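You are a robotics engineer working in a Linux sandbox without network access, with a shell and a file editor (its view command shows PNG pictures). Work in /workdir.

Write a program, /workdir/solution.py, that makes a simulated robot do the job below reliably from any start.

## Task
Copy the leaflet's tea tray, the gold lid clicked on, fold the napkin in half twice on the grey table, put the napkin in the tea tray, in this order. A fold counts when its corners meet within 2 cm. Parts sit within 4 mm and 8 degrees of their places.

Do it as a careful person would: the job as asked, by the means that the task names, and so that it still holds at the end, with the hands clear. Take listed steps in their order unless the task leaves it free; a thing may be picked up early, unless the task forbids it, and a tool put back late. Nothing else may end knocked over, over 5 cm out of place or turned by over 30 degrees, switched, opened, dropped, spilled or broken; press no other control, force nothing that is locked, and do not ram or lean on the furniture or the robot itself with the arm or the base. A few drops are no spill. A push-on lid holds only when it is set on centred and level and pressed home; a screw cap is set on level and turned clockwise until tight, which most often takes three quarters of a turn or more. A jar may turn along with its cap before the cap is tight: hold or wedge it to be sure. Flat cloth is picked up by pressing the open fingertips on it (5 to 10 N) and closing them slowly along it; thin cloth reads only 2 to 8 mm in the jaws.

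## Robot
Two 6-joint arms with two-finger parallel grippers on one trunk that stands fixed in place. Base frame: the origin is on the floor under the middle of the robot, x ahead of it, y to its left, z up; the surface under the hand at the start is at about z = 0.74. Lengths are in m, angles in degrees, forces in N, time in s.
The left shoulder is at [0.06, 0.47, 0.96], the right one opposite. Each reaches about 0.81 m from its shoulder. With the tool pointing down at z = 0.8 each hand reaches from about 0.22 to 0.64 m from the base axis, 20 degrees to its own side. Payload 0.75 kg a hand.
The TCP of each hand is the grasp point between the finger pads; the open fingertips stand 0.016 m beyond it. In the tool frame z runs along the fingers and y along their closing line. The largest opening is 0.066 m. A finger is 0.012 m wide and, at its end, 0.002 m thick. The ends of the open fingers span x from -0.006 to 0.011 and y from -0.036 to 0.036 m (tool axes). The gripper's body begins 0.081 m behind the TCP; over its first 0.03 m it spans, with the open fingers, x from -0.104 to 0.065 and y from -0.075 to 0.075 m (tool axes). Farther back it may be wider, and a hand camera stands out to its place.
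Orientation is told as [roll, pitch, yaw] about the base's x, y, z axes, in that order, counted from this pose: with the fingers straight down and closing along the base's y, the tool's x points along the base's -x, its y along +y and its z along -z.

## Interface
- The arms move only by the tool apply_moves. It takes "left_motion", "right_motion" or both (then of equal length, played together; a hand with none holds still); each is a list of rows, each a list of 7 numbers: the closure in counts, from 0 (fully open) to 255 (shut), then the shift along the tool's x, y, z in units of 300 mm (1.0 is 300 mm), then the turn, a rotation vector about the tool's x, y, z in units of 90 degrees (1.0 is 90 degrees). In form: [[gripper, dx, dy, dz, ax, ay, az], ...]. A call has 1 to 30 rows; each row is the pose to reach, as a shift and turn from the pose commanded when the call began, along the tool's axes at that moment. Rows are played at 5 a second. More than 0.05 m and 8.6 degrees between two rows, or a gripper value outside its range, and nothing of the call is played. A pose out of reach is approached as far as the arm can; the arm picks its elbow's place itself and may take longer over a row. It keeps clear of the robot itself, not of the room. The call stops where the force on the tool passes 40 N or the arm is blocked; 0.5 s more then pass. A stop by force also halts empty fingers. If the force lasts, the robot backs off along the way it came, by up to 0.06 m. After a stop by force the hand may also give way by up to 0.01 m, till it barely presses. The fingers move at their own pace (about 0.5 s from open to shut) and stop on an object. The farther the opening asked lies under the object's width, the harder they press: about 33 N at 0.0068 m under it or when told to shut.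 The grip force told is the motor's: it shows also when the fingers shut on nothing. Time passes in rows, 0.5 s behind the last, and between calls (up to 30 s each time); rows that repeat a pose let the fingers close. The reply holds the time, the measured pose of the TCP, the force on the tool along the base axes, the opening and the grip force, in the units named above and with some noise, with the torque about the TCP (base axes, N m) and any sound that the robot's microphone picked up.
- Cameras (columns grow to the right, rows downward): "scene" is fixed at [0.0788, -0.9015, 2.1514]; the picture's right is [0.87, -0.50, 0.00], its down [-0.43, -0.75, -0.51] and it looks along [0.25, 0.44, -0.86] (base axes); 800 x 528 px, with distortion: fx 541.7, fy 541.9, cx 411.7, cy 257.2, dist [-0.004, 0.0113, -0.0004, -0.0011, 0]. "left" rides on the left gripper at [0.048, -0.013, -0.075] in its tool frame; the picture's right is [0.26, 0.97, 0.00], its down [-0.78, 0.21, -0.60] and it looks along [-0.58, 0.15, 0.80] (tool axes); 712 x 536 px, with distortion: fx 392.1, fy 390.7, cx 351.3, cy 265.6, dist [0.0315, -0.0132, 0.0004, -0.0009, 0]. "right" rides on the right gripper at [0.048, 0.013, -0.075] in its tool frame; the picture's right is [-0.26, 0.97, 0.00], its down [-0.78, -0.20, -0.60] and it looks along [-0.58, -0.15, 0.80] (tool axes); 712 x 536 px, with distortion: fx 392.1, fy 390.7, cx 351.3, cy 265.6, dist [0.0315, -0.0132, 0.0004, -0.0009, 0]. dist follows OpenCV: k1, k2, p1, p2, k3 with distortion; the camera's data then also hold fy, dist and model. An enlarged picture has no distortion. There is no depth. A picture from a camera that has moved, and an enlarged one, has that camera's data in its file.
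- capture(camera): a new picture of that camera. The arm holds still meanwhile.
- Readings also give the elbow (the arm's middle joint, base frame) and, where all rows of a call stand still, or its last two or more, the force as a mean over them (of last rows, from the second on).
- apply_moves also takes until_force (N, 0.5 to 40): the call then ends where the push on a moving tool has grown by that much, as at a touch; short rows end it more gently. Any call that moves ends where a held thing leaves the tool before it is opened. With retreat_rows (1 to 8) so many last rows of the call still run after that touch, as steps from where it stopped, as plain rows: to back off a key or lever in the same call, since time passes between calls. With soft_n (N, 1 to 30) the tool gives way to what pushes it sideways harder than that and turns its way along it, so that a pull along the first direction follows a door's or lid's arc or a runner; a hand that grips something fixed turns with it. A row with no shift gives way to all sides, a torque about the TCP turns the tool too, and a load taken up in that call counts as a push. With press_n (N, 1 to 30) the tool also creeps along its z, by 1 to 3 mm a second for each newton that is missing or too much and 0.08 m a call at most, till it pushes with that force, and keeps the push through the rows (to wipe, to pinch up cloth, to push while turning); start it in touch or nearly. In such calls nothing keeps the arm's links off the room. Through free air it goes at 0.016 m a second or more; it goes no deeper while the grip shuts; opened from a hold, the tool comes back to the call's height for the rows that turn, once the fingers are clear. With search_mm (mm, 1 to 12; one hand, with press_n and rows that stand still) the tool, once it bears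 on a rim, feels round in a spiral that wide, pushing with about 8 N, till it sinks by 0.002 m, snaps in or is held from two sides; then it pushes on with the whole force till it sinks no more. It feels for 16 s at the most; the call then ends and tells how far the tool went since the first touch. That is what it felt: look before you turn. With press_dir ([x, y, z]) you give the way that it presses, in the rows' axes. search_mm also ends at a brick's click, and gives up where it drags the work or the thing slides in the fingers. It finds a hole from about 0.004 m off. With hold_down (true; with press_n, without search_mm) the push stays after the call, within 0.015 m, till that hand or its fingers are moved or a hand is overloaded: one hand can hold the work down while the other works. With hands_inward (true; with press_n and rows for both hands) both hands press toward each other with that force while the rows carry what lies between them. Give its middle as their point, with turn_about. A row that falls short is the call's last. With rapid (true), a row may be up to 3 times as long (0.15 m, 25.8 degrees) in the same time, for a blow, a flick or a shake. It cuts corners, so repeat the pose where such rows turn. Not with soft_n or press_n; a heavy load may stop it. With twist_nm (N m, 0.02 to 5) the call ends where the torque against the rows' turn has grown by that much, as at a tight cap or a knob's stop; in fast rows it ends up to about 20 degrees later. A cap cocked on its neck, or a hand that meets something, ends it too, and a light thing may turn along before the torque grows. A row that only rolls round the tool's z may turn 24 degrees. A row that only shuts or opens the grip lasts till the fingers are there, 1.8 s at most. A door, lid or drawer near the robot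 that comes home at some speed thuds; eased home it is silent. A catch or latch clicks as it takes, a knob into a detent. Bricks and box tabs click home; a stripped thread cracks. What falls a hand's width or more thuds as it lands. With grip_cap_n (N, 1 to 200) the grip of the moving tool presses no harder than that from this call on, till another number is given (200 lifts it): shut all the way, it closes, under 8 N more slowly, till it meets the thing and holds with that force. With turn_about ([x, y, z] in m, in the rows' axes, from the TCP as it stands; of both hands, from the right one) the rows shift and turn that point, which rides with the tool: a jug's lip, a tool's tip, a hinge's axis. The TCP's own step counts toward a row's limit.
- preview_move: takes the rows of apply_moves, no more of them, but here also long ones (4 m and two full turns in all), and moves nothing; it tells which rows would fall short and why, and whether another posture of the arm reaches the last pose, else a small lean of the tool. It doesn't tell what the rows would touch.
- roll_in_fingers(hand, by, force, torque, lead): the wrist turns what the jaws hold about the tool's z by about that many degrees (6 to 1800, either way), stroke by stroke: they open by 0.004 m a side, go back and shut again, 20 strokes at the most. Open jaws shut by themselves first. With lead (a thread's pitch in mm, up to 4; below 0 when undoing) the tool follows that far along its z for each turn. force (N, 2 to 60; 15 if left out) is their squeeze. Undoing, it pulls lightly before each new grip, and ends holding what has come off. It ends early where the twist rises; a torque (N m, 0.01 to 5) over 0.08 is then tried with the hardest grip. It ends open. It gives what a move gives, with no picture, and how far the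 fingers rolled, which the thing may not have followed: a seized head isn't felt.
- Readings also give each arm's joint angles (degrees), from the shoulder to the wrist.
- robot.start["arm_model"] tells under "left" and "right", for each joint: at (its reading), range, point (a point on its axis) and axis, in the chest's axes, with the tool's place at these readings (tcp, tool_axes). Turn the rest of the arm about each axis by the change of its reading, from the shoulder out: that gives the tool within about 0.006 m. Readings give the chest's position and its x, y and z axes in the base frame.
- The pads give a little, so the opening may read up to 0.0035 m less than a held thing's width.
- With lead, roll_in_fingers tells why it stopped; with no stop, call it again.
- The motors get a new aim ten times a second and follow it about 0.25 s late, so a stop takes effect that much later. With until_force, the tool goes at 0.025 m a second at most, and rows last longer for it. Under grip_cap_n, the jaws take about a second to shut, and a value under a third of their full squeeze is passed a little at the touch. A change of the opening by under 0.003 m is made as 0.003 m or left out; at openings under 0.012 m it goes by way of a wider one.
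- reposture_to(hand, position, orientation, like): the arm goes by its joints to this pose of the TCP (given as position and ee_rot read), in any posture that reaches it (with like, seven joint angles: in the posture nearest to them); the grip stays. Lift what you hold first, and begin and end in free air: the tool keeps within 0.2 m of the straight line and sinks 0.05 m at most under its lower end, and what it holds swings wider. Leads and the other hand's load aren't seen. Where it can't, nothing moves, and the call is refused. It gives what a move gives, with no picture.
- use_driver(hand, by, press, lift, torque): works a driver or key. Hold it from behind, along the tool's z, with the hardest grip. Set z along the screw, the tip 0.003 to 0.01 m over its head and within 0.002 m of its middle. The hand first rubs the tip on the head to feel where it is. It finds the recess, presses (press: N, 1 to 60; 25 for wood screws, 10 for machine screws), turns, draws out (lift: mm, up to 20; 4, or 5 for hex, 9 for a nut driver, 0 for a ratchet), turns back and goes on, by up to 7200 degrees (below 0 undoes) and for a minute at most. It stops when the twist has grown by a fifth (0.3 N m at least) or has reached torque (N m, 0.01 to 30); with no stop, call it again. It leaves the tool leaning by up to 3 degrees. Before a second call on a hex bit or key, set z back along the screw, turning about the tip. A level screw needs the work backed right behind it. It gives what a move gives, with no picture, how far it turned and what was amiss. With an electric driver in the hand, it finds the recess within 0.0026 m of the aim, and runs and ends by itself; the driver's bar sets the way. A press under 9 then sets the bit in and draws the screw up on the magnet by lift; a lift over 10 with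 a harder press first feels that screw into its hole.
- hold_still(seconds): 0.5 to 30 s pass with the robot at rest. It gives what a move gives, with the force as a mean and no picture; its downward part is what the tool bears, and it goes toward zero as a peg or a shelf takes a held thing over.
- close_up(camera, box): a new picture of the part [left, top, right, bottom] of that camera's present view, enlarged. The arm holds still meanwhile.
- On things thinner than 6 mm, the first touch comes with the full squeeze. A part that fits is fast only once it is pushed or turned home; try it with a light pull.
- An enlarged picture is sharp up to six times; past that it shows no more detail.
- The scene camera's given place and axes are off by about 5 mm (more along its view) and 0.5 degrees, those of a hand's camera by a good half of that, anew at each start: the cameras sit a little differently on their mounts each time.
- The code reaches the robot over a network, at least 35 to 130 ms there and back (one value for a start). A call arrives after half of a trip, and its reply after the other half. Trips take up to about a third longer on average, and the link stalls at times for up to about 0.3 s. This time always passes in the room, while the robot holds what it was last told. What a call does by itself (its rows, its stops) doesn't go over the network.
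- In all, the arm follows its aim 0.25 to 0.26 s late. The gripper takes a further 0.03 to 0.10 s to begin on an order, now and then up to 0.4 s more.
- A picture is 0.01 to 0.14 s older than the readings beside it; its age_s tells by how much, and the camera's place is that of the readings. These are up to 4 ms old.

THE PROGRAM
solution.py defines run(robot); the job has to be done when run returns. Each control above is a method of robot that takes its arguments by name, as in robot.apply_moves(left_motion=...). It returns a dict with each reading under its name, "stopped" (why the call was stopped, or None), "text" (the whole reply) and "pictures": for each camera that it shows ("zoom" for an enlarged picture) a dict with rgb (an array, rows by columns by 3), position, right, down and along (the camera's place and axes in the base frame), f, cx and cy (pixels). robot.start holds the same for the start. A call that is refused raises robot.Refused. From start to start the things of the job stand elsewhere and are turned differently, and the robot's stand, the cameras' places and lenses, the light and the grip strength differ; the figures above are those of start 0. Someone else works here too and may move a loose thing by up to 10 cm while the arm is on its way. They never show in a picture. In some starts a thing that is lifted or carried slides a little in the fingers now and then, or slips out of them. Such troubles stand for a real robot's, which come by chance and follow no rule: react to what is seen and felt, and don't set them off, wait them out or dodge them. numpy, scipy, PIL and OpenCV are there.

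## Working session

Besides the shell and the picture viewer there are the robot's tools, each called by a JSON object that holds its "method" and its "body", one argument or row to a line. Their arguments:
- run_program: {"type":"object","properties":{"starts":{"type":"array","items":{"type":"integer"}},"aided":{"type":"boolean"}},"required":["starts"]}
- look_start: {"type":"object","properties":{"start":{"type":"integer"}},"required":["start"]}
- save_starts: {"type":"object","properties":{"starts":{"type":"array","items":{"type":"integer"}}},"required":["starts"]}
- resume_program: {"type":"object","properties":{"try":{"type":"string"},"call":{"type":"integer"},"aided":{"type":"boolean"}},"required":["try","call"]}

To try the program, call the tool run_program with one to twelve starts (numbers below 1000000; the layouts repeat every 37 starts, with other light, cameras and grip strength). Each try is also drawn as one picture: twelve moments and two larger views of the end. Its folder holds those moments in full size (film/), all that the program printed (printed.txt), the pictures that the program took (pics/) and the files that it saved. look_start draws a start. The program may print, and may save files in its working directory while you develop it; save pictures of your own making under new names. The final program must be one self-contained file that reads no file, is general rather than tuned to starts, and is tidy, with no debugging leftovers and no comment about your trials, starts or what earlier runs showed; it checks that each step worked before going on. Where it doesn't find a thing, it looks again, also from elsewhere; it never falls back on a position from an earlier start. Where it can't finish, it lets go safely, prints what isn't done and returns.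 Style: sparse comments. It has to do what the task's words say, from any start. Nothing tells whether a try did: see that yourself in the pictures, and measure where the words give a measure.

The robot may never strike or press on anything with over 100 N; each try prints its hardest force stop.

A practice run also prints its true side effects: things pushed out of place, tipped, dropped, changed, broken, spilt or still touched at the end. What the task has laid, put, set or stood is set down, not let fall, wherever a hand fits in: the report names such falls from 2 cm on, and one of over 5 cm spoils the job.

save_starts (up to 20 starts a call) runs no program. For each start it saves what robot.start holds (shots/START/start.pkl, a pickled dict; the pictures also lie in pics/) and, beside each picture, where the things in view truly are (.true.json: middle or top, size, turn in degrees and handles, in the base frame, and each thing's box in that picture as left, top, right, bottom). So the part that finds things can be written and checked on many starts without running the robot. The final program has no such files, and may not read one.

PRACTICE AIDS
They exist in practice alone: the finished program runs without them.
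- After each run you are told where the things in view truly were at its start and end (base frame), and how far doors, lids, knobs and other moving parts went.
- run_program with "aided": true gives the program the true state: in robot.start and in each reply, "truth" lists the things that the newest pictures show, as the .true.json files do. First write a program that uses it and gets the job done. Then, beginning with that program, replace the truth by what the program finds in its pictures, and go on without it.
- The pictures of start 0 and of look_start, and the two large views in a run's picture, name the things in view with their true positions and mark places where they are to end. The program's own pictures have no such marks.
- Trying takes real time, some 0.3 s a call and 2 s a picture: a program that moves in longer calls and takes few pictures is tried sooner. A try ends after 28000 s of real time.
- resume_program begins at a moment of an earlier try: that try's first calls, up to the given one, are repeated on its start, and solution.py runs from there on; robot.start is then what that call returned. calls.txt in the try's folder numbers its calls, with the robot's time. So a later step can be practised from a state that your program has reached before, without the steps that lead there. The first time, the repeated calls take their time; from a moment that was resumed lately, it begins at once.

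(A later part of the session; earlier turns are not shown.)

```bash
    """A part in the fingers, with its pose in the tool frame."""

    def __init__(self, kind, local):
        self.kind, self.local = kind, local

    def seen_from(self, tool):
        fit = Fit(*compose(tool, self.local))
        fit.kind = self.kind
        return fit

    def tool_for(self, place, axis, axes):
        """The tool's pose, as near the given axes as can be, that stands the part on a place."""
        axes = swing(axes @ self.local[1][:, 2], axis) @ axes
        return place - axes @ self.local[0], axes


class Bench:
    """The two arms and what they know of the table."""

    def __init__(self, robot):
        readings = dict(robot.start)
        self.left, self.right = self.arms = [Arm(robot, readings, side) for side in ("left", "right")]
        self.tray = Thing(None)
        self.loose, self.placed, self.landmarks = [], [], [self.tray]

    def calibrate(self):
        calibrate(self.arms, self.landmarks)

    def doubt(self, arm):
        """How far the tilt of the arm's camera may be off."""
        count = sum(1 if thing.kind else 3 for thing in self.landmarks for look in thing.looks if look[0] is arm)
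        return 0.05 if count < 8 else 0.02

    def obstacles(self, but=None):
        return [thing for thing in self.loose + self.placed if thing is not but]

    def route(self, arm, goal, margin=0.014):
        """The lowest way to a pose, up, across and down, that keeps the hand and its load off everything."""
        start, points = arm.pose(), hand_points(FULL_OPENING if arm.held is None else arm.read("opening"))
        if arm.held:
            points = np.vstack([points, arm.held.local[0] + body_points(arm.held.kind) @ arm.held.local[1].T])
        across = np.cross(unit(at(goal[0] - start[0], 0)), UP)
        middle = turn(turn_vector(goal[1] @ start[1].T) / 2) @ start[1]
        for lift in np.arange(0, 0.2, 0.015):
            for aside in (0, 0.05, -0.05, 0.1, -0.1):
                lows = [TABLE_Z + TRAY_HEIGHT * (p[1] < -0.1) + 0.012 - (points @ axes.T)[:, 2].min() + lift for p, axes in (start, goal)]
                ends = [(at(p, max(p[2], *lows)), axes) for p, axes in (start, goal)]
                stops = [ends[0]] + [((ends[0][0] + ends[1][0]) / 2 + aside * across, middle)] * bool(aside) + [ends[1]]
                poses = arm.line(stops[1:], 0.02, stops[0])
                if all(arm.reaches(*pose) and pose[0][0] > 0.23 for pose in poses):
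                    if clearance(np.vstack([p + points @ axes.T for p, axes in poses[1:-1] or poses]), self.obstacles()) > margin:
                        return stops[norm(ends[0][0] - start[0]) < 0.002:] + [goal] * bool(norm(ends[1][0] - goal[0]) > 1e-6)
        return None

    def travel(self, arm, goal):
        stops = self.route(arm, goal) or self.route(arm, goal, 0.002)
        if stops is None:
            stops = [(at(arm.pose()[0], max(arm.pose()[0][2], 0.95)), arm.pose()[1]), self.rest_pose(arm, 0.97),
                     (at(goal[0], max(goal[0][2], 0.95)), goal[1]), goal]
        reply = arm.move(*stops)
        self.check_hold(arm)
        if reply["stopped"]:
            raise Trouble(f"the {arm.side} arm was stopped on its way: {reply['stopped']}")

    def check_hold(self, arm):
        if arm.held and arm.read("opening") < arm.held.kind.width * 0.6 - 0.004:
            name, arm.held = arm.held.kind.name, None
            raise Trouble(f"the {name} slipped out")

    @staticmethod
    def rest_pose(arm, z=0.95):
        return np.array([0.42, 0.33 * arm.outward, z]), hand_axes(-20 * arm.outward)

    def park(self, arm):
        if arm.pose()[0][1] * arm.outward < 0.25:
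            self.travel(arm, self.rest_pose(arm))

    @staticmethod
    def view_pose(arm, point, distance, swivel=0):
        """A pose from which the point shows clear of the fingers, from as straight above as the arm can."""
        ray = unit(np.array([0.002, 0, 0.06]) - arm.camera[0])
        for lean in range(-18, 50, 4):
            axes = hand_axes(arm.bearing(point) + swivel, lean)
            place = point - axes @ (arm.camera[0] + distance * ray)
            if arm.reaches(place, axes, 0.01) and place[0] > 0.24:
                return place, axes
        return None

    def notice(self, view, low, high):
        """Enters the loose parts that a picture shows within an area."""
        doubt = self.doubt(view.arm)
        wanted = list(PARTS)
        for thing in self.placed + [view.arm.held] * bool(view.arm.held):
            wanted.remove(thing.kind)
        seen = []
        for fit in view.find_parts(dict.fromkeys(wanted), low, high, doubt, self.placed):
            if any(norm((fit.place - thing.place)[:2]) < 0.035 for thing in self.placed):
                continue
            same = [thing for thing in self.loose if thing.kind is fit.kind and thing not in seen]
            same.sort(key=lambda thing: norm((thing.place - fit.place)[:2]))
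            known = same and any(look[0] is view.arm for look in same[0].looks)
            if same and norm((same[0].place - fit.place)[:2]) < (0.004 + 1.6 * doubt * norm(fit.place - view.eye) + 0.015 * (not known)):
                thing = same[0]
            else:
                if same and len(same) + sum(thing.kind is fit.kind for thing in seen) >= wanted.count(fit.kind):
                    self.loose.remove(same[0])
                thing = Thing(fit.kind)
                self.loose.append(thing)
                self.landmarks.append(thing)
            thing.seen(view, fit)
            seen.append(thing)
        self.calibrate()
        return seen

    def search(self, arm, low, high, found, distance=0.36):
        """Looks over an area, from the pose that shows most that is unseen, till found() or all is seen."""
        cells = np.array([(x, y, TABLE_Z + 0.02) for x in np.arange(low[0], high[0], 0.025) for y in np.arange(low[1], high[1], 0.025)])
        need = np.ones(len(cells))
        poses = [self.view_pose(arm, cell, distance, swivel) for cell in cells[::11] for swivel in (-35, 0, 35)]
        poses = [pose for pose in poses if pose]
        view = arm.look() if not hasattr(arm, "view") else arm.view
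        arm.view = view
        room = cv2.distanceTransform(view.clear.astype(np.uint8), cv2.DIST_L2, 3)
        shown = []
        for pose in poses:
            eye, axes = compose(pose, arm.camera)
            local = (cells - eye) @ axes
            spots = np.clip(local[:, :2] / np.maximum(local[:, 2:], 0.01) * view.f + view.centre, 0, np.array(room.shape[::-1]) - 1).astype(int)
            steep = unit(eye - cells)[:, 2]
            shown.append((room[spots[:, 1], spots[:, 0]] > 0.03 * view.f / norm(local)) * np.clip(3 * steep - 1.6, 0, 0.9))
        for _ in range(10):
            if found() or not poses:
                break
            gains = np.array(shown) @ need
            best = int(np.argmax(gains))
            if gains[best] < 4:
                break
            need *= 1 - shown.pop(best)
            self.travel(arm, poses.pop(best))
            self.notice(arm.look(), low, high)
        return found()

    def find_tray(self):
        arm = self.right
        for point in ((0.45, -0.38), (0.5, -0.28), (0.5, -0.5), (0.38, -0.2), (0.58, -0.4)):
            self.travel(arm, self.view_pose(arm, at(point, TABLE_Z), 0.38))
            view = arm.look()
            fit = view.find_tray(self.doubt(arm))
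            if fit and fit.share > 0.6 and fit.count > 200:
                self.tray.seen(view, fit)
                self.calibrate()
                break
        else:
            raise Trouble("the tray was not found")
        for offset, distance, swivel in (((0.08, -0.06), 0.22, -30), ((0.08, 0.09), 0.2, 25)):
            pose = self.view_pose(arm, self.tray.place + self.tray.axes @ at(offset, TRAY_HEIGHT), distance, swivel)
            if pose:
                self.travel(arm, pose)
                self.see_tray(arm.look(), 2)

    def see_tray(self, view, slack=1.0):
        things = self.obstacles() + ([view.arm.held.seen_from(view.tool)] if view.arm.held else [])
        mark = self.tray.axes.T @ (view.tool[0] - self.tray.place) * [1, 1, 0]

        def edges(place, axes, eye):
            return tray_edges(place - axes @ mark, axes, eye)

        spread = np.array([0.003, 0.003, 0.002, 0.008, 0.008, 0.01]) * slack
        fit = view.fit(edges, self.tray.place + self.tray.axes @ mark, self.tray.axes, spread, things, TRAY_TINT)
        fit.place = fit.place - fit.axes @ mark
        if fit.share < 0.45 or fit.count < 30:
            return None
        if fit.count > 100:
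            self.tray.seen(view, fit)
            self.calibrate()
        return fit

    @staticmethod
    def grasp_pose(kind, place, heading, lean):
        axes = hand_axes(heading, lean)
        return place + max(kind.grasp, 0.003 + 0.006 * abs(np.sin(np.radians(lean)))) * UP - axes @ PINCH, axes

    def grasp_costs(self, arm, kind, place, lean, opening, things):
        """For each heading at which the hand can hold the part at that place: (cost, heading)."""
        points, costs = hand_points(opening), []
        for swivel in range(-120, 121, 10):
            tool, axes = self.grasp_pose(kind, place, arm.bearing(place) + swivel, lean)
            if arm.reaches(tool, axes, 0.008) and arm.reaches(tool + 0.04 * UP, axes, 0.004):
                hand = tool + points @ axes.T
                room = clearance(np.vstack([hand, hand + 0.025 * UP, hand - 0.03 * axes[:, 2]]), things)
                if room > 0.001 and hand[points[:, 2] < 0, 2].min() > TABLE_Z + 0.008:
                    tight = max(0.016 - room, 0) / 0.003
                    straight = max(0.45 - inverse(arm.side, tool, axes)[4], 0) / 0.1
                    stretch = max(arm.span(tool, axes) - 0.57, 0) / 0.015
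                    costs.append((tight ** 2 + straight ** 2 + stretch ** 2 + (swivel / 60) ** 2, arm.bearing(place) + swivel))
        return costs

    def plan(self, arm, thing, goals):
        """The lean and headings with which the arm takes the part and sets it on one of the goals (place, cost)."""
        kind, things, best = thing.kind, self.obstacles(thing), None
        for lean in (0, 5, 10, 15, 20, 25, 30, 35, 40, 45, 50):
            if best and best[0] < (lean / 14) ** 2:
                break
            takes = self.grasp_costs(arm, kind, thing.place, lean, min(kind.width + 0.02, FULL_OPENING), things)
            for place, cost in goals if takes else ():
                near = [other for other in things if norm((other.place - place)[:2]) > 0.01]
                for put, heading in self.grasp_costs(arm, kind, place, lean, kind.width + 0.006, near):
                    total = (lean / 14) ** 2 + min(takes)[0] + cost + put
                    if best is None or total < best[0]:
                        best = total, lean, min(takes)[1], place, heading
        return best and best[1:]

    def spots(self, arm, thing):
        """Free places between the arms where a part can wait for the other hand, with their costs."""
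        other, spots = self.arms[arm is self.left], []
        for x in (0.36, 0.39, 0.42, 0.46):
            for y in (-0.06, -0.03, 0.0, 0.03):
                place = np.array([x, y, TABLE_Z])
                room = clearance(place[None] + 0.005 * UP, self.obstacles(thing))
                inside = self.napkin_depth(place)
                if room > 0.07 and abs(inside) > 0.035:
                    stretch = max(norm((place - other.shoulder)[:2]) - 0.55, 0) / 0.025
                    spots.append((place + 0.0015 * (inside > 0) * UP, stretch ** 2 + max(0.13 - room, 0) * 30))
        return spots

    def napkin_depth(self, place):
        corners = self.napkin
        return min(cross(unit(b - a), place[:2] - a) for a, b in zip(corners, np.roll(corners, -1, 0)))

    def see_held(self, view, slack=1.0):
        held = view.arm.held
        guess = held.seen_from(view.tool)
        fit = view.fit_part(held.kind, guess.place, guess.axis, np.array([0.002, 0.002, 0.002, 0.04, 0.04, 0]) * slack)
        if fit.share < 0.5 and slack < 2:
            return self.see_held(view, 3)
        if fit.share > 0.4:
            held.local = relative(view.tool, (fit.place, fit.axes))
        LOG(f"   held {held.kind.name} share {fit.share:.2f} n {fit.count} at {np.round(held.local[0] * 1000, 1)} tilt {np.round(np.degrees(fit.axis[:2]), 1)}")
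        return fit.share > 0.4

    def take(self, arm, thing, goals):
        """Picks the part up, and returns the goal and the hand's axes for setting it down."""
        kind = thing.kind
        arm.open_to(FULL_OPENING)
        for _ in range(4):
            plan = self.plan(arm, thing, goals)
            if not plan:
                raise Trouble(f"the {arm.side} hand cannot get at the {kind.name}")
            lean, heading, goal, goal_heading = plan
            tool, axes = self.grasp_pose(kind, thing.place, heading, lean)
            back = max(kind.height - kind.grasp + 0.022, 0.04)
            above = back * UP - 0.03 * at(axes[:, 2], 0) - 0.012 * axes[:, 0]
            self.travel(arm, arm.drawn_in(tool + above, axes))
            arm.resync()
            view = arm.look()
            expected = thing.place
            seen = self.notice(view, expected[:2] - 0.13, expected[:2] + 0.13)
            same = [other for other in seen if other.kind is kind and (other is thing or thing not in self.loose)]
            if not same:
                self.loose = [other for other in self.loose if other is not thing]
                raise Trouble(f"the {kind.name} is not where it was")
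            thing = same[0]
            LOG(f"  take {kind.name} {arm.side} lean {lean} heading {heading:.0f} off {np.round((thing.last_seen()[0] - expected) * 1000, 1)}")
            if norm((thing.place - expected)[:2]) < 0.012:
                break
        else:
            raise Trouble(f"the {kind.name} does not stay put")
        place = thing.last_seen()[0]
        tool, axes = self.grasp_pose(kind, place, heading, lean)
        arm.open_to(kind.width + 0.02)
        over = tool + (kind.height - kind.grasp + 0.005) * UP
        arm.move((over, axes), step=0.015)
        arm.settle(over, axes, 0.0015, 2)
        arm.move((tool, axes), step=0.012)
        arm.settle(tool, axes, 0.0012, 2)
        LOG(f"   miss {np.round(axes.T @ (arm.pose()[0] - tool) * 1000, 1)}")
        local = relative(arm.pose(), (place, np.eye(3)))
        arm.set_opening(0)
        self.loose.remove(thing)
        LOG(f"   opening {arm.read('opening')} force {arm.read('finger_force')}")
        if abs(arm.read("opening") + 0.0015 - kind.width) > 0.005:
            arm.set_opening(kind.width + 0.02)
            arm.move((tool + above, axes), step=0.015)
            raise Trouble(f"the grasp missed the {kind.name}")
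        arm.held = Held(kind, (local[0] - [0, (local[0] + local[1][:, 2] * kind.grasp)[1], 0], local[1]))
        arm.move((tool + 0.015 * UP, axes), step=0.01)
        self.check_hold(arm)
        return goal, hand_axes(goal_heading, lean)

    def let_go(self, arm, extra):
        """Opens a little, and lifts the hand clear of the part."""
        kind, (place, axes) = arm.held.kind, arm.pose()
        arm.relax()
        arm.set_opening(kind.width + extra)
        arm.held = None
        arm.move((place + (kind.height - kind.grasp + 0.008) * UP, axes), step=0.012)
        arm.open_to(FULL_OPENING)
        arm.move((place + max(kind.height - kind.grasp + 0.03, 0.045) * UP - 0.03 * at(axes[:, 2], 0) - 0.012 * axes[:, 0], axes))
        arm.resync()

    def set_down(self, arm, place, axes):
        held = arm.held
        tool, axes = held.tool_for(place, UP, axes)
        self.travel(arm, (tool + 0.016 * UP, axes))
        self.see_held(arm.look())
        tool, axes = held.tool_for(place, UP, axes)
        arm.move((tool + 0.006 * UP, axes), (tool - 0.005 * UP, axes), step=0.004)
        self.check_hold(arm)
        LOG(f"   set down {np.round((arm.pose()[0] - tool) * 1000, 1)} F {arm.read('wrist_force')}")
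        thing = Thing(held.kind)
        thing.place = at(held.seen_from(arm.pose()).place, TABLE_Z)
        self.let_go(arm, 0.014)
        self.loose.append(thing)
        self.landmarks.append(thing)
        self.notice(arm.look(), place[:2] - 0.05, place[:2] + 0.05)

    def seat(self, arm, seat, drop, axes):
        """Sets the held part into its seat, given in the tray's frame, which it enters by drop."""
        held, tray = arm.held, (self.tray.place, self.tray.axes)
        tool, axes = held.tool_for(tray[0] + tray[1] @ seat, UP, axes)
        self.travel(arm, (tool + (drop + 0.014) * UP, axes))
        for gap in (0.005, 0.003, 0.003):
            view = arm.look()
            self.see_held(view)
            fit = self.see_tray(view)
            LOG(f"   tray {fit and (round(fit.share, 2), fit.count, np.round((fit.place + fit.axes @ seat - tray[0] - tray[1] @ seat) * 1000, 1))}")
            if fit:
                local = relative(view.tool, (fit.place, fit.axes))
                tray = compose(arm.pose(), local)
            tool, axes = held.tool_for(tray[0] + tray[1] @ seat, UP, axes)
            miss = held.seen_from(arm.pose()).place - tray[0] - tray[1] @ seat
            LOG(f"   over seat {np.round(miss * 1000, 1)}")
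            if gap < 0.005 and norm(miss[:2]) < 0.001:
                break
            arm.settle(tool + (drop + gap) * UP, axes, 0.0006)
            self.check_hold(arm)
        arm.move((tool - 0.004 * UP, axes), step=0.003)
        self.check_hold(arm)
        LOG(f"   seated {np.round((arm.pose()[0] - tool) * 1000, 1)} F {arm.read('wrist_force')}")
        if arm.pose()[0][2] - tool[2] > drop / 2:
            reply = arm.feel([[arm.grip] + [0] * 6] * 3, press_n=10, search_mm=4, press_dir=(axes.T @ -UP).tolist())
            LOG(f"   searched {np.round((arm.pose()[0] - tool) * 1000, 1)} {reply['stopped']} | {reply['text'][-300:]}")
        if held.kind is GOLD_LID:
            reply = arm.feel([[arm.grip] + [0] * 6] * 10, press_n=26, press_dir=(axes.T @ -UP).tolist())
            LOG(f"   pressed {np.round((arm.pose()[0] - tool) * 1000, 1)} {reply['stopped']} | {reply['text'][-300:]}")
        self.let_go(arm, 0.008)
        thing = Thing(held.kind, TABLE_Z + seat[2])
        thing.place = self.tray.place + self.tray.axes @ seat
        self.placed.append(thing)
        view = arm.look()
        fit = view.fit_part(held.kind, tray[0] + tray[1] @ seat, UP, [0.002, 0.002, 0.003, 0.05, 0.05, 0], self.obstacles(thing) if held.kind in (CUP, POT, CADDY) else ())
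        tray = self.see_tray(view)
        if tray:
            top = tray.axes.T @ (fit.place + fit.axes @ thing.mark - tray.place) - thing.mark
            LOG(f"   after share {fit.share:.2f} off {np.round((top - seat) * 1000, 1)} tilt {np.round(np.degrees(tray.axes.T @ fit.axis)[:2], 1)}")
            thing.seat = at(top, seat[2])
        else:
            thing.seat = seat
        return thing

    def install(self, kind, seat, drop):
        for _ in range(6):
            try:
                def found():
                    return [thing for thing in self.loose if thing.kind is kind]
                if not found() and not self.search(self.left, *PARTS_AREA, found):
                    raise Trouble(f"the {kind.name} was not found")
                thing = min(found(), key=lambda thing: thing.place[1])
                goals = [(self.tray.place + self.tray.axes @ seat, 0)]
                if norm((thing.place - self.right.shoulder)[:2]) < 0.64 and self.plan(self.right, thing, goals):
                    self.park(self.left)
                    return self.seat(self.right, seat, drop, self.take(self.right, thing, goals)[1])
                self.park(self.right)
                self.set_down(self.left, *self.take(self.left, thing, self.spots(self.left, thing)))
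            except Trouble as trouble:
                print(trouble)
        raise Trouble(f"the {kind.name} is not in its place")

    def lay_tray(self):
        floor = TRAY_HEIGHT - SOCKET_DEPTH
        cup = self.install(CUP, at(SOCKETS[0], floor), SOCKET_DEPTH)
        self.install(CUP, at(SOCKETS[1], floor), SOCKET_DEPTH)
        self.install(STRAINER, cup.seat + 0.028 * UP, 0.026)
        pot = self.install(POT, at(SOCKETS[2], floor), SOCKET_DEPTH)
        caddy = self.install(CADDY, at(SOCKETS[3], floor), SOCKET_DEPTH)
        self.install(POT_LID, pot.seat + 0.068 * UP, 0.007)
        self.install(GOLD_LID, caddy.seat + 0.056 * UP, 0.011)

    def begin(self, start):
        for arm in self.arms:
            camera, share = View(start["pictures"][arm.side], arm).fit_camera()
            if share > 0.6:
                arm.camera = camera
            arm.view = View(start["pictures"][arm.side], arm)
            arm.resync()
        self.find_tray()
        self.search(self.left, *PARTS_AREA, lambda: len(self.loose) == len(PARTS) and self.doubt(self.left) < 0.03)
EOF
python - <<'EOF'
s=open('/workdir/src/b_see.py').read()
s=s.replace("tint=np.array([0.7, 0.6, -0.5]))","TRAY_TINT)").replace("TRAY_HALF = ","TRAY_TINT = np.array([0.7, 0.6, -0.5])\nTRAY_HALF = ")
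open('/workdir/src/b_see.py','w').write(s)
EOF
cat > dev/rec.py <<'EOF'


import pickle, traceback
def LOG(*a): print(*a)
class Recorder:
    def __init__(s,robot):
        s.r=robot; s.start=robot.start; s.Refused=robot.Refused; s.last=dict(robot.start); s.log=[]; s.truth=robot.start.get('truth'); s.n=0; s.bench=None
        s.add('start',{},robot.start)
    def add(s,name,kw,r):
        d=dict(r); d['pictures']={c:dict(p,rgb=cv2.imencode('.png',p['rgb'])[1].tobytes()) for c,p in (r.get('pictures') or {}).items()}
        if s.bench: d['arms']={a.side:(a.bias.copy(),a.camera,a.grey,a.held and (a.held.kind.name,a.held.local)) for a in s.bench.arms}
        d['n']=s.n
        s.log.append((name,kw,d,{k:v for k,v in s.last.items() if k not in('pictures','text','truth','arm_model')}))
    def __getattr__(s,name):
        def f(**kw):
            s.n+=1
            r=getattr(s.r,name)(**kw); s.add(name,kw,r)
            if 'left_position' in r: s.last=r
            if r.get('truth'): s.truth=r['truth']
            if r.get('stopped'): LOG('   call',s.n,'STOPPED',r['stopped'])
            for k in r:
                if 'sound' in k or 'heard' in k: LOG('   call',s.n,k,r[k])
            return r
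        return f
    def mark(s,tag,data): s.log.append(('mark',tag,{'data':data},{}))
    def save(s): pickle.dump(s.log,open('log.pkl','wb'))
def run(robot):
    global LOG
    rec=Recorder(robot); out=open('log.txt','w')
    def LOG(*a): print('[%d %.0f]'%(rec.n,rec.last['time']),*a,file=out,flush=True)
    try: main(rec)
    except Exception: LOG(traceback.format_exc()); print(traceback.format_exc()[-600:])
    finally: rec.save()
EOF
cat > dev/t_tray.py <<'EOF'
def main(robot):
    b=Bench(robot); robot.bench=b
    c=np.array([t for t in robot.truth if t['name']=='napkin'][0]['corners'])[:,:2]
    b.napkin=c if cross(c[1]-c[0],c[2]-c[1])>0 else c[::-1]
    b.begin(robot.start)
    LOG('bias',np.degrees(b.left.bias).round(1),np.degrees(b.right.bias).round(1),[(t.kind.name,t.place.round(3)[:2].tolist(),len(t.looks)) for t in b.loose])
    b.lay_tray()
EOF
cat > dev/mk.sh <<'EOF'
#!/bin/bash
cd /workdir; cat src/[a-e]_*.py dev/rec.py dev/util.py dev/$1.py > solution.py; python -c "import ast;ast.parse(open('solution.py').read())"
EOF
chmod +x dev/mk.sh; dev/mk.sh t_tray; sed -i 's/^for f in sorted/def LOG(*a): print(*a)\nfor f in sorted/' dev/lab.py
cat > dev/e8.py <<'EOF'
exec(open('/workdir/dev/lab.py').read())
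class Rb: pass
for s in range(37):
    d=pickle.load(open(f'shots/{s}/start.pkl','rb')); r=Rb(); r.start=d; b=Bench(r); TT=true_things(s)
    for t in TT:
        if t['name'] in NAMES: x=Thing(NAMES[t['name']]); x.place=at(t['centre'],.74); b.loose.append(x)
        if t['name']=='napkin': c=np.array(t['corners'])[:,:2]; b.napkin=c if cross(c[1]-c[0],c[2]-c[1])>0 else c[::-1]
        if t['name']=='grey table': b.tray.place=at(np.array(t['top'][:2])+[-.145,-.345],.74)
    out=[];t0=time.time()
    for k,seat in zip(PARTS,[at(SOCKETS[i],z) for i,z in ((0,.006),(1,.006),(0,.034),(2,.006),(3,.006),(2,.074),(3,.062))]):
        c=[t for t in b.loose if t.kind is k]
        if not c: out.append('?'); continue
        t=min(c,key=lambda t:t.place[1]); p=b.plan(b.left,t,b.spots(b.left,t))
        if not p: out.append('NONE '+k.name); b.loose.remove(t); continue
        t.place=p[2]; q=b.plan(b.right,t,[(b.tray.place+seat,0)])
        out.append('%d/%d'%(p[0],p[1]-b.left.bearing(t.place))+(' %d/%d'%(q[0],q[3]) if q else ' NONE')); b.loose.remove(t); t.place=b.tray.place+seat; b.placed.append(t)
    print(s,' | '.join(out),p[2][:2],'%.0fs'%(time.time()-t0))
EOF
python dev/e8.py
```

```text
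0 0/15 0/10 | 20/49 0/-47 | ? | 0/25 0/-55 | 15/28 0/-53 | 0/42 0/-5 | 0/35 0/-53 [0.36 0.  ] 1s
1 0/50 0/28 | 0/53 0/50 | 5/55 0/48 | 25/41 0/52 | 0/33 5/53 | 0/27 0/12 | 0/65 0/53 [0.36 0.  ] 1s
2 15/43 15/28 | 10/39 5/52 | 15/40 15/48 | 15/52 0/55 | 15/52 0/58 | 15/-16 0/15 | 10/60 5/48 [ 0.42 -0.03] 2s
3 25/53 0/21 | 0/48 0/53 | 0/34 0/41 | 0/25 0/55 | 0/43 0/-52 | 0/23 0/5 | 0/48 0/-52 [0.36 0.  ] 1s
4 0/23 0/25 | 0/45 5/49 | 0/72 0/45 | 5/52 5/51 | 10/42 5/53 | 0/60 0/11 | 0/29 0/53 [0.36 0.  ] 1s
5 0/15 0/21 | 0/56 0/53 | 0/31 0/41 | 0/56 0/55 | 10/45 0/-52 | 0/51 0/5 | 0/29 0/-52 [0.36 0.  ] 1s
6 0/42 0/21 | 0/60 0/53 | 15/47 0/41 | 0/48 0/55 | 30/36 0/-52 | 0/30 0/5 | 0/15 0/-52 [0.36 0.  ] 1s
7 0/21 0/21 | 0/53 0/53 | 50/48 0/41 | 0/21 0/55 | 0/34 0/-52 | 0/59 0/5 | 0/47 0/-52 [0.36 0.  ] 1s
8 0/16 0/21 | 0/47 0/53 | 40/39 0/41 | 0/43 0/55 | 0/36 0/-52 | 0/56 0/5 | 0/56 0/-52 [0.36 0.  ] 1s
9 0/47 5/30 | 0/62 0/54 | ? | 30/41 0/56 | 5/56 0/59 | 0/77 0/16 | 0/33 5/49 [0.36 0.  ] 1s
10 0/12 0/21 | 0/37 0/53 | 15/44 0/41 | 0/38 0/55 | 0/27 0/-52 | 0/44 0/5 | 0/58 0/-52 [0.36 0.  ] 1s
11 0/12 0/17 | 0/33 5/48 | 0/22 0/47 | 20/42 0/-50 | 0/53 0/-58 | 0/50 0/0 | 0/30 0/-48 [0.36 0.  ] 1s
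12 10/46 5/30 | 0/70 0/54 | 0/72 5/50 | 30/42 0/56 | 0/59 0/59 | 0/38 0/16 | 0/48 5/49 [0.36 0.  ] 1s
13 0/27 0/21 | 0/41 0/53 | 20/37 0/41 | 0/44 0/55 | 0/39 0/-52 | 0/57 0/5 | 0/57 0/-52 [0.36 0.  ] 1s
14 5/19 0/10 | 5/30 0/-47 | 40/40 0/40 | 5/48 0/-55 | 0/15 0/-53 | 0/9 0/-5 | 5/32 0/-53 [ 0.36 -0.03] 1s
15 5/23 0/10 | 5/22 0/-47 | 35/38 0/40 | 0/13 0/-55 | 35/26 0/-53 | 0/47 0/-5 | 0/46 0/-53 [0.36 0.  ] 1s
16 10/14 0/10 | 5/36 0/-47 | 20/32 0/40 | 10/41 0/-55 | 10/18 0/-53 | 10/44 0/-5 | 10/6 0/-53 [ 0.39 -0.03] 1s
17 0/36 0/15 | 0/53 5/48 | 10/31 0/45 | 20/44 0/-50 | 0/33 0/-58 | 0/15 0/0 | 0/23 0/-48 [0.36 0.  ] 1s
18 0/18 0/21 | 0/31 0/53 | NONE strainer | 0/45 0/55 | 0/37 0/-52 | 0/39 0/5 | 0/51 0/-52 [0.36 0.  ] 1s
19 0/24 0/21 | 0/42 0/53 | 40/24 0/41 | 5/52 0/55 | 0/39 0/-52 | 0/63 0/5 | 0/55 0/-52 [0.36 0.  ] 1s
20 0/44 5/30 | 0/62 0/54 | 0/66 5/50 | 15/44 0/56 | 0/55 0/59 | 0/69 0/16 | 0/42 5/49 [0.36 0.  ] 1s
21 0/34 0/25 | 0/31 5/49 | 0/69 0/45 | 0/56 5/51 | 0/63 5/53 | 0/51 0/11 | 15/48 0/53 [ 0.36 -0.06] 1s
22 0/27 0/21 | 5/50 0/53 | 25/37 0/41 | 0/22 0/55 | 0/40 0/-52 | 0/62 0/5 | 0/48 0/-52 [0.36 0.  ] 1s
23 0/40 0/21 | 0/62 0/53 | 25/37 0/41 | 5/47 0/55 | 0/44 0/-52 | 0/51 0/5 | 0/34 0/-52 [0.36 0.  ] 1s
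24 0/30 5/30 | 0/78 0/54 | 0/45 5/50 | 0/43 0/56 | 35/42 0/59 | 0/61 0/16 | 0/42 5/49 [0.36 0.  ] 1s
25 35/51 0/25 | 0/62 5/49 | 25/38 0/45 | 0/61 5/51 | 0/49 5/53 | 0/36 0/11 | 0/36 0/53 [0.36 0.  ] 1s
26 0/9 0/10 | 0/38 0/-47 | NONE strainer | 20/49 0/-55 | 0/21 0/-53 | 0/39 0/-5 | 0/15 0/-53 [0.36 0.  ] 1s
27 0/33 0/15 | 0/31 5/48 | 15/40 0/45 | 0/50 0/-50 | 0/24 0/-58 | 0/34 0/0 | 0/10 0/-48 [0.36 0.  ] 1s
28 0/9 0/17 | 0/28 5/48 | 0/41 0/47 | 0/37 0/-50 | 0/21 0/-58 | 0/53 0/0 | 0/24 0/-48 [0.36 0.  ] 1s
29 0/18 0/21 | 0/59 0/53 | 15/52 0/41 | 10/51 0/55 | 0/49 0/-52 | 0/36 0/5 | 0/38 0/-52 [0.36 0.  ] 1s
30 0/28 0/21 | 0/54 0/53 | 20/46 0/41 | 0/26 0/55 | 0/31 0/-52 | 0/40 0/5 | 0/54 0/-52 [0.36 0.  ] 1s
31 0/26 0/15 | 0/54 5/48 | 25/24 0/45 | 5/34 0/-50 | 0/45 0/-58 | 0/8 0/0 | 0/33 0/-48 [0.36 0.  ] 1s
32 0/31 0/28 | 0/63 0/50 | 0/40 0/48 | 0/44 0/52 | 0/20 5/53 | 0/66 0/12 | 0/51 0/53 [0.36 0.  ] 1s
33 5/42 0/10 | 5/39 0/-47 | 25/31 0/40 | 5/22 0/-55 | 5/21 0/-53 | 25/39 0/-5 | 0/8 0/-53 [0.36 0.  ] 1s
34 0/24 0/28 | 0/36 0/50 | 0/59 0/48 | 0/54 0/52 | 0/57 5/53 | 0/38 0/12 | 35/32 0/53 [ 0.42 -0.06] 1s
35 0/22 0/21 | 0/58 0/53 | 0/29 0/41 | 0/39 0/55 | 0/27 0/-52 | 15/52 0/5 | 30/34 0/-52 [ 0.39 -0.06] 1s
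36 0/19 0/17 | 0/49 5/48 | 35/32 0/47 | 0/47 0/-50 | 0/11 0/-58 | 0/28 0/0 | 0/39 0/-48 [0.36 0.  ] 1s
```

{"method": "run_program", "body": {
  "starts": [1,2,9,15],
  "aided": true
}}

```text
start 1: the program ran to its end; ended at 2 s after 2 calls; force stops 0; side effects: none; picture: runs/010_start1/film.png
truly, at the start (base frame, m): small tea cup middle [0.45, 0.443, 0.767], turned 89.0 degrees; small tea cup middle [0.293, 0.442, 0.767], turned -104.0 degrees; honey pot middle [0.683, 0.26, 0.777], turned -140.0 degrees; honey pot lid middle [0.335, 0.311, 0.754], turned 45.0 degrees; tea caddy middle [0.466, 0.29, 0.773], turned -171.0 degrees; tea strainer middle [0.65, 0.438, 0.754], turned -165.0 degrees; caddy lid middle [0.455, 0.526, 0.748], turned -155.0 degrees; napkin middle [0.441, 0.017, 0.74], its own corners [[0.267, 0.197, 0.741], [0.265, -0.146, 0.741], [0.606, -0.156, 0.741], [0.609, 0.188, 0.741]], 100% lying open; grey table top [0.535, 0.01, 0.74], turned -90.0 degrees; tea tray top [0.346, -0.335, 0.746], turned -90.0 degrees; tea tray middle [0.39, -0.335, 0.749], turned -90.0 degrees
truly, at the end (base frame, m): small tea cup middle [0.45, 0.443, 0.767], turned 89.0 degrees; small tea cup middle [0.293, 0.442, 0.767], turned -104.0 degrees; honey pot middle [0.683, 0.26, 0.777], turned -140.0 degrees; honey pot lid middle [0.335, 0.311, 0.754], turned 45.0 degrees; tea caddy middle [0.466, 0.29, 0.773], turned -171.0 degrees; tea strainer middle [0.65, 0.438, 0.754], turned -165.0 degrees; caddy lid middle [0.455, 0.526, 0.748], turned -155.0 degrees; napkin middle [0.441, 0.017, 0.74], its own corners [[0.267, 0.197, 0.741], [0.265, -0.146, 0.741], [0.606, -0.156, 0.741], [0.609, 0.188, 0.741]], 100% lying open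; grey table top [0.535, 0.01, 0.74], turned -90.0 degrees; tea tray top [0.346, -0.335, 0.746], turned -90.0 degrees; tea tray middle [0.39, -0.335, 0.749], turned -90.0 degrees
ile "solution.py", line 826, in find_tray
    self.travel(arm, self.view_pose(arm, at(point, TABLE_Z), 0.38))
    ~~~~~~~~~~~^^^^^^^^^^^^^^^^^^^^^^^^^^^^^^^^^^^^^^^^^^^^^^^^^^^^
  File "solution.py", line 736, in travel
    stops = self.route(arm, goal) or self.route(arm, goal, 0.002)
            ~~~~~~~~~~^^^^^^^^^^^
  File "solution.py", line 732, in route
    return stops[norm(ends[0][0] - start[0]) < 0.002:] + [goal] * bool(norm(ends[1][0] - goal[0]) > 1e-6)
           ~~~~~^^^^^^^^^^^^^^^^^^^^^^^^^^^^^^^^^^^^^^
TypeError: slice indices must be integers or None or have an __index__ method

start 2: the program ran to its end; ended at 2 s after 2 calls; force stops 0; side effects: none; picture: runs/010_start2/film.png
truly, at the start (base frame, m): small tea cup middle [0.376, 0.501, 0.767], turned -77.0 degrees; small tea cup middle [0.468, 0.392, 0.767], turned -79.0 degrees; honey pot middle [0.574, 0.545, 0.777], turned 7.0 degrees; honey pot lid middle [0.324, 0.42, 0.754], turned -87.0 degrees; tea caddy middle [0.556, 0.453, 0.773], turned -166.0 degrees; tea strainer middle [0.587, 0.344, 0.754], turned -97.0 degrees; caddy lid middle [0.474, 0.514, 0.748], turned 51.0 degrees; napkin middle [0.531, 0.079, 0.74], its own corners [[0.354, 0.256, 0.741], [0.358, -0.087, 0.741], [0.699, -0.091, 0.741], [0.696, 0.253, 0.741]], 100% lying open; grey table top [0.635, 0.06, 0.74], turned -90.0 degrees; tea tray top [0.447, -0.285, 0.746], turned -90.0 degrees
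truly, at the end (base frame, m): small tea cup middle [0.376, 0.501, 0.767], turned -77.0 degrees; small tea cup middle [0.468, 0.392, 0.767], turned -79.0 degrees; honey pot middle [0.574, 0.545, 0.777], turned 7.0 degrees; honey pot lid middle [0.324, 0.42, 0.754], turned -87.0 degrees; tea caddy middle [0.556, 0.453, 0.773], turned -166.0 degrees; tea strainer middle [0.587, 0.344, 0.754], turned -97.0 degrees; caddy lid middle [0.474, 0.514, 0.748], turned 51.0 degrees; napkin middle [0.531, 0.079, 0.74], its own corners [[0.354, 0.256, 0.741], [0.358, -0.087, 0.741], [0.699, -0.091, 0.741], [0.696, 0.253, 0.741]], 100% lying open; grey table top [0.635, 0.06, 0.74], turned -90.0 degrees; tea tray top [0.447, -0.285, 0.746], turned -90.0 degrees
ile "solution.py", line 826, in find_tray
    self.travel(arm, self.view_pose(arm, at(point, TABLE_Z), 0.38))
    ~~~~~~~~~~~^^^^^^^^^^^^^^^^^^^^^^^^^^^^^^^^^^^^^^^^^^^^^^^^^^^^
  File "solution.py", line 736, in travel
    stops = self.route(arm, goal) or self.route(arm, goal, 0.002)
            ~~~~~~~~~~^^^^^^^^^^^
  File "solution.py", line 732, in route
    return stops[norm(ends[0][0] - start[0]) < 0.002:] + [goal] * bool(norm(ends[1][0] - goal[0]) > 1e-6)
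           ~~~~~^^^^^^^^^^^^^^^^^^^^^^^^^^^^^^^^^^^^^^
TypeError: slice indices must be integers or None or have an __index__ method

start 9: the program ran to its end; ended at 2 s after 2 calls; force stops 0; side effects: none; picture: runs/010_start9/film.png
truly, at the start (base frame, m): small tea cup middle [0.493, 0.512, 0.767], turned 127.0 degrees; small tea cup middle [0.356, 0.419, 0.767], turned -88.0 degrees; honey pot middle [0.713, 0.247, 0.777], turned -156.0 degrees; honey pot lid middle [0.328, 0.567, 0.754], turned 166.0 degrees; tea caddy middle [0.652, 0.445, 0.773], turned -178.0 degrees; caddy lid middle [0.389, 0.323, 0.748], turned -42.0 degrees; napkin middle [0.45, 0.069, 0.74], its own corners [[0.26, 0.232, 0.741], [0.29, -0.109, 0.741], [0.63, -0.088, 0.741], [0.601, 0.255, 0.741]], 100% lying open; grey table top [0.585, 0.06, 0.74], turned -90.0 degrees; tea tray top [0.397, -0.285, 0.746], turned -90.0 degrees; tea tray middle [0.44, -0.285, 0.749], turned -90.0 degrees
truly, at the end (base frame, m): small tea cup middle [0.493, 0.512, 0.767], turned 127.0 degrees; small tea cup middle [0.356, 0.419, 0.767], turned -88.0 degrees; honey pot middle [0.713, 0.247, 0.777], turned -156.0 degrees; honey pot lid middle [0.328, 0.567, 0.754], turned 166.0 degrees; tea caddy middle [0.652, 0.445, 0.773], turned -178.0 degrees; caddy lid middle [0.389, 0.323, 0.748], turned -42.0 degrees; napkin middle [0.45, 0.069, 0.74], its own corners [[0.26, 0.232, 0.741], [0.29, -0.109, 0.741], [0.63, -0.088, 0.741], [0.601, 0.255, 0.741]], 100% lying open; grey table top [0.585, 0.06, 0.74], turned -90.0 degrees; tea tray top [0.397, -0.285, 0.746], turned -90.0 degrees; tea tray middle [0.44, -0.285, 0.749], turned -90.0 degrees
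ile "solution.py", line 826, in find_tray
    self.travel(arm, self.view_pose(arm, at(point, TABLE_Z), 0.38))
    ~~~~~~~~~~~^^^^^^^^^^^^^^^^^^^^^^^^^^^^^^^^^^^^^^^^^^^^^^^^^^^^
  File "solution.py", line 736, in travel
    stops = self.route(arm, goal) or self.route(arm, goal, 0.002)
            ~~~~~~~~~~^^^^^^^^^^^
  File "solution.py", line 732, in route
    return stops[norm(ends[0][0] - start[0]) < 0.002:] + [goal] * bool(norm(ends[1][0] - goal[0]) > 1e-6)
           ~~~~~^^^^^^^^^^^^^^^^^^^^^^^^^^^^^^^^^^^^^^
TypeError: slice indices must be integers or None or have an __index__ method

start 15: the program ran to its end; ended at 2 s after 2 calls; force stops 0; side effects: none; picture: runs/010_start15/film.png
truly, at the start (base frame, m): small tea cup middle [0.392, 0.23, 0.767], turned -96.0 degrees; small tea cup middle [0.29, 0.298, 0.767], turned 159.0 degrees; honey pot middle [0.406, 0.132, 0.777], turned 159.0 degrees; honey pot lid middle [0.604, 0.371, 0.754], turned -117.0 degrees; tea caddy middle [0.672, 0.124, 0.773], turned -24.0 degrees; tea strainer middle [0.711, 0.234, 0.754], turned 169.0 degrees; caddy lid middle [0.409, 0.405, 0.748], turned 97.0 degrees; napkin middle [0.464, -0.121, 0.74], its own corners [[0.282, 0.051, 0.741], [0.296, -0.292, 0.741], [0.637, -0.286, 0.741], [0.624, 0.057, 0.741]], 100% lying open; grey table top [0.585, -0.14, 0.74], turned -90.0 degrees; tea tray top [0.397, -0.485, 0.746], turned -90.0 degrees
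truly, at the end (base frame, m): small tea cup middle [0.392, 0.23, 0.767], turned -96.0 degrees; small tea cup middle [0.29, 0.298, 0.767], turned 159.0 degrees; honey pot middle [0.406, 0.132, 0.777], turned 159.0 degrees; honey pot lid middle [0.604, 0.371, 0.754], turned -117.0 degrees; tea caddy middle [0.672, 0.124, 0.773], turned -24.0 degrees; tea strainer middle [0.711, 0.234, 0.754], turned 169.0 degrees; caddy lid middle [0.409, 0.405, 0.748], turned 97.0 degrees; napkin middle [0.464, -0.121, 0.74], its own corners [[0.282, 0.051, 0.741], [0.296, -0.292, 0.741], [0.637, -0.286, 0.741], [0.624, 0.057, 0.741]], 100% lying open; grey table top [0.585, -0.14, 0.74], turned -90.0 degrees; tea tray top [0.397, -0.485, 0.746], turned -90.0 degrees
ile "solution.py", line 826, in find_tray
    self.travel(arm, self.view_pose(arm, at(point, TABLE_Z), 0.38))
    ~~~~~~~~~~~^^^^^^^^^^^^^^^^^^^^^^^^^^^^^^^^^^^^^^^^^^^^^^^^^^^^
  File "solution.py", line 736, in travel
    stops = self.route(arm, goal) or self.route(arm, goal, 0.002)
            ~~~~~~~~~~^^^^^^^^^^^
  File "solution.py", line 732, in route
    return stops[norm(ends[0][0] - start[0]) < 0.002:] + [goal] * bool(norm(ends[1][0] - goal[0]) > 1e-6)
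           ~~~~~^^^^^^^^^^^^^^^^^^^^^^^^^^^^^^^^^^^^^^
TypeError: slice indices must be integers or None or have an __index__ method
```

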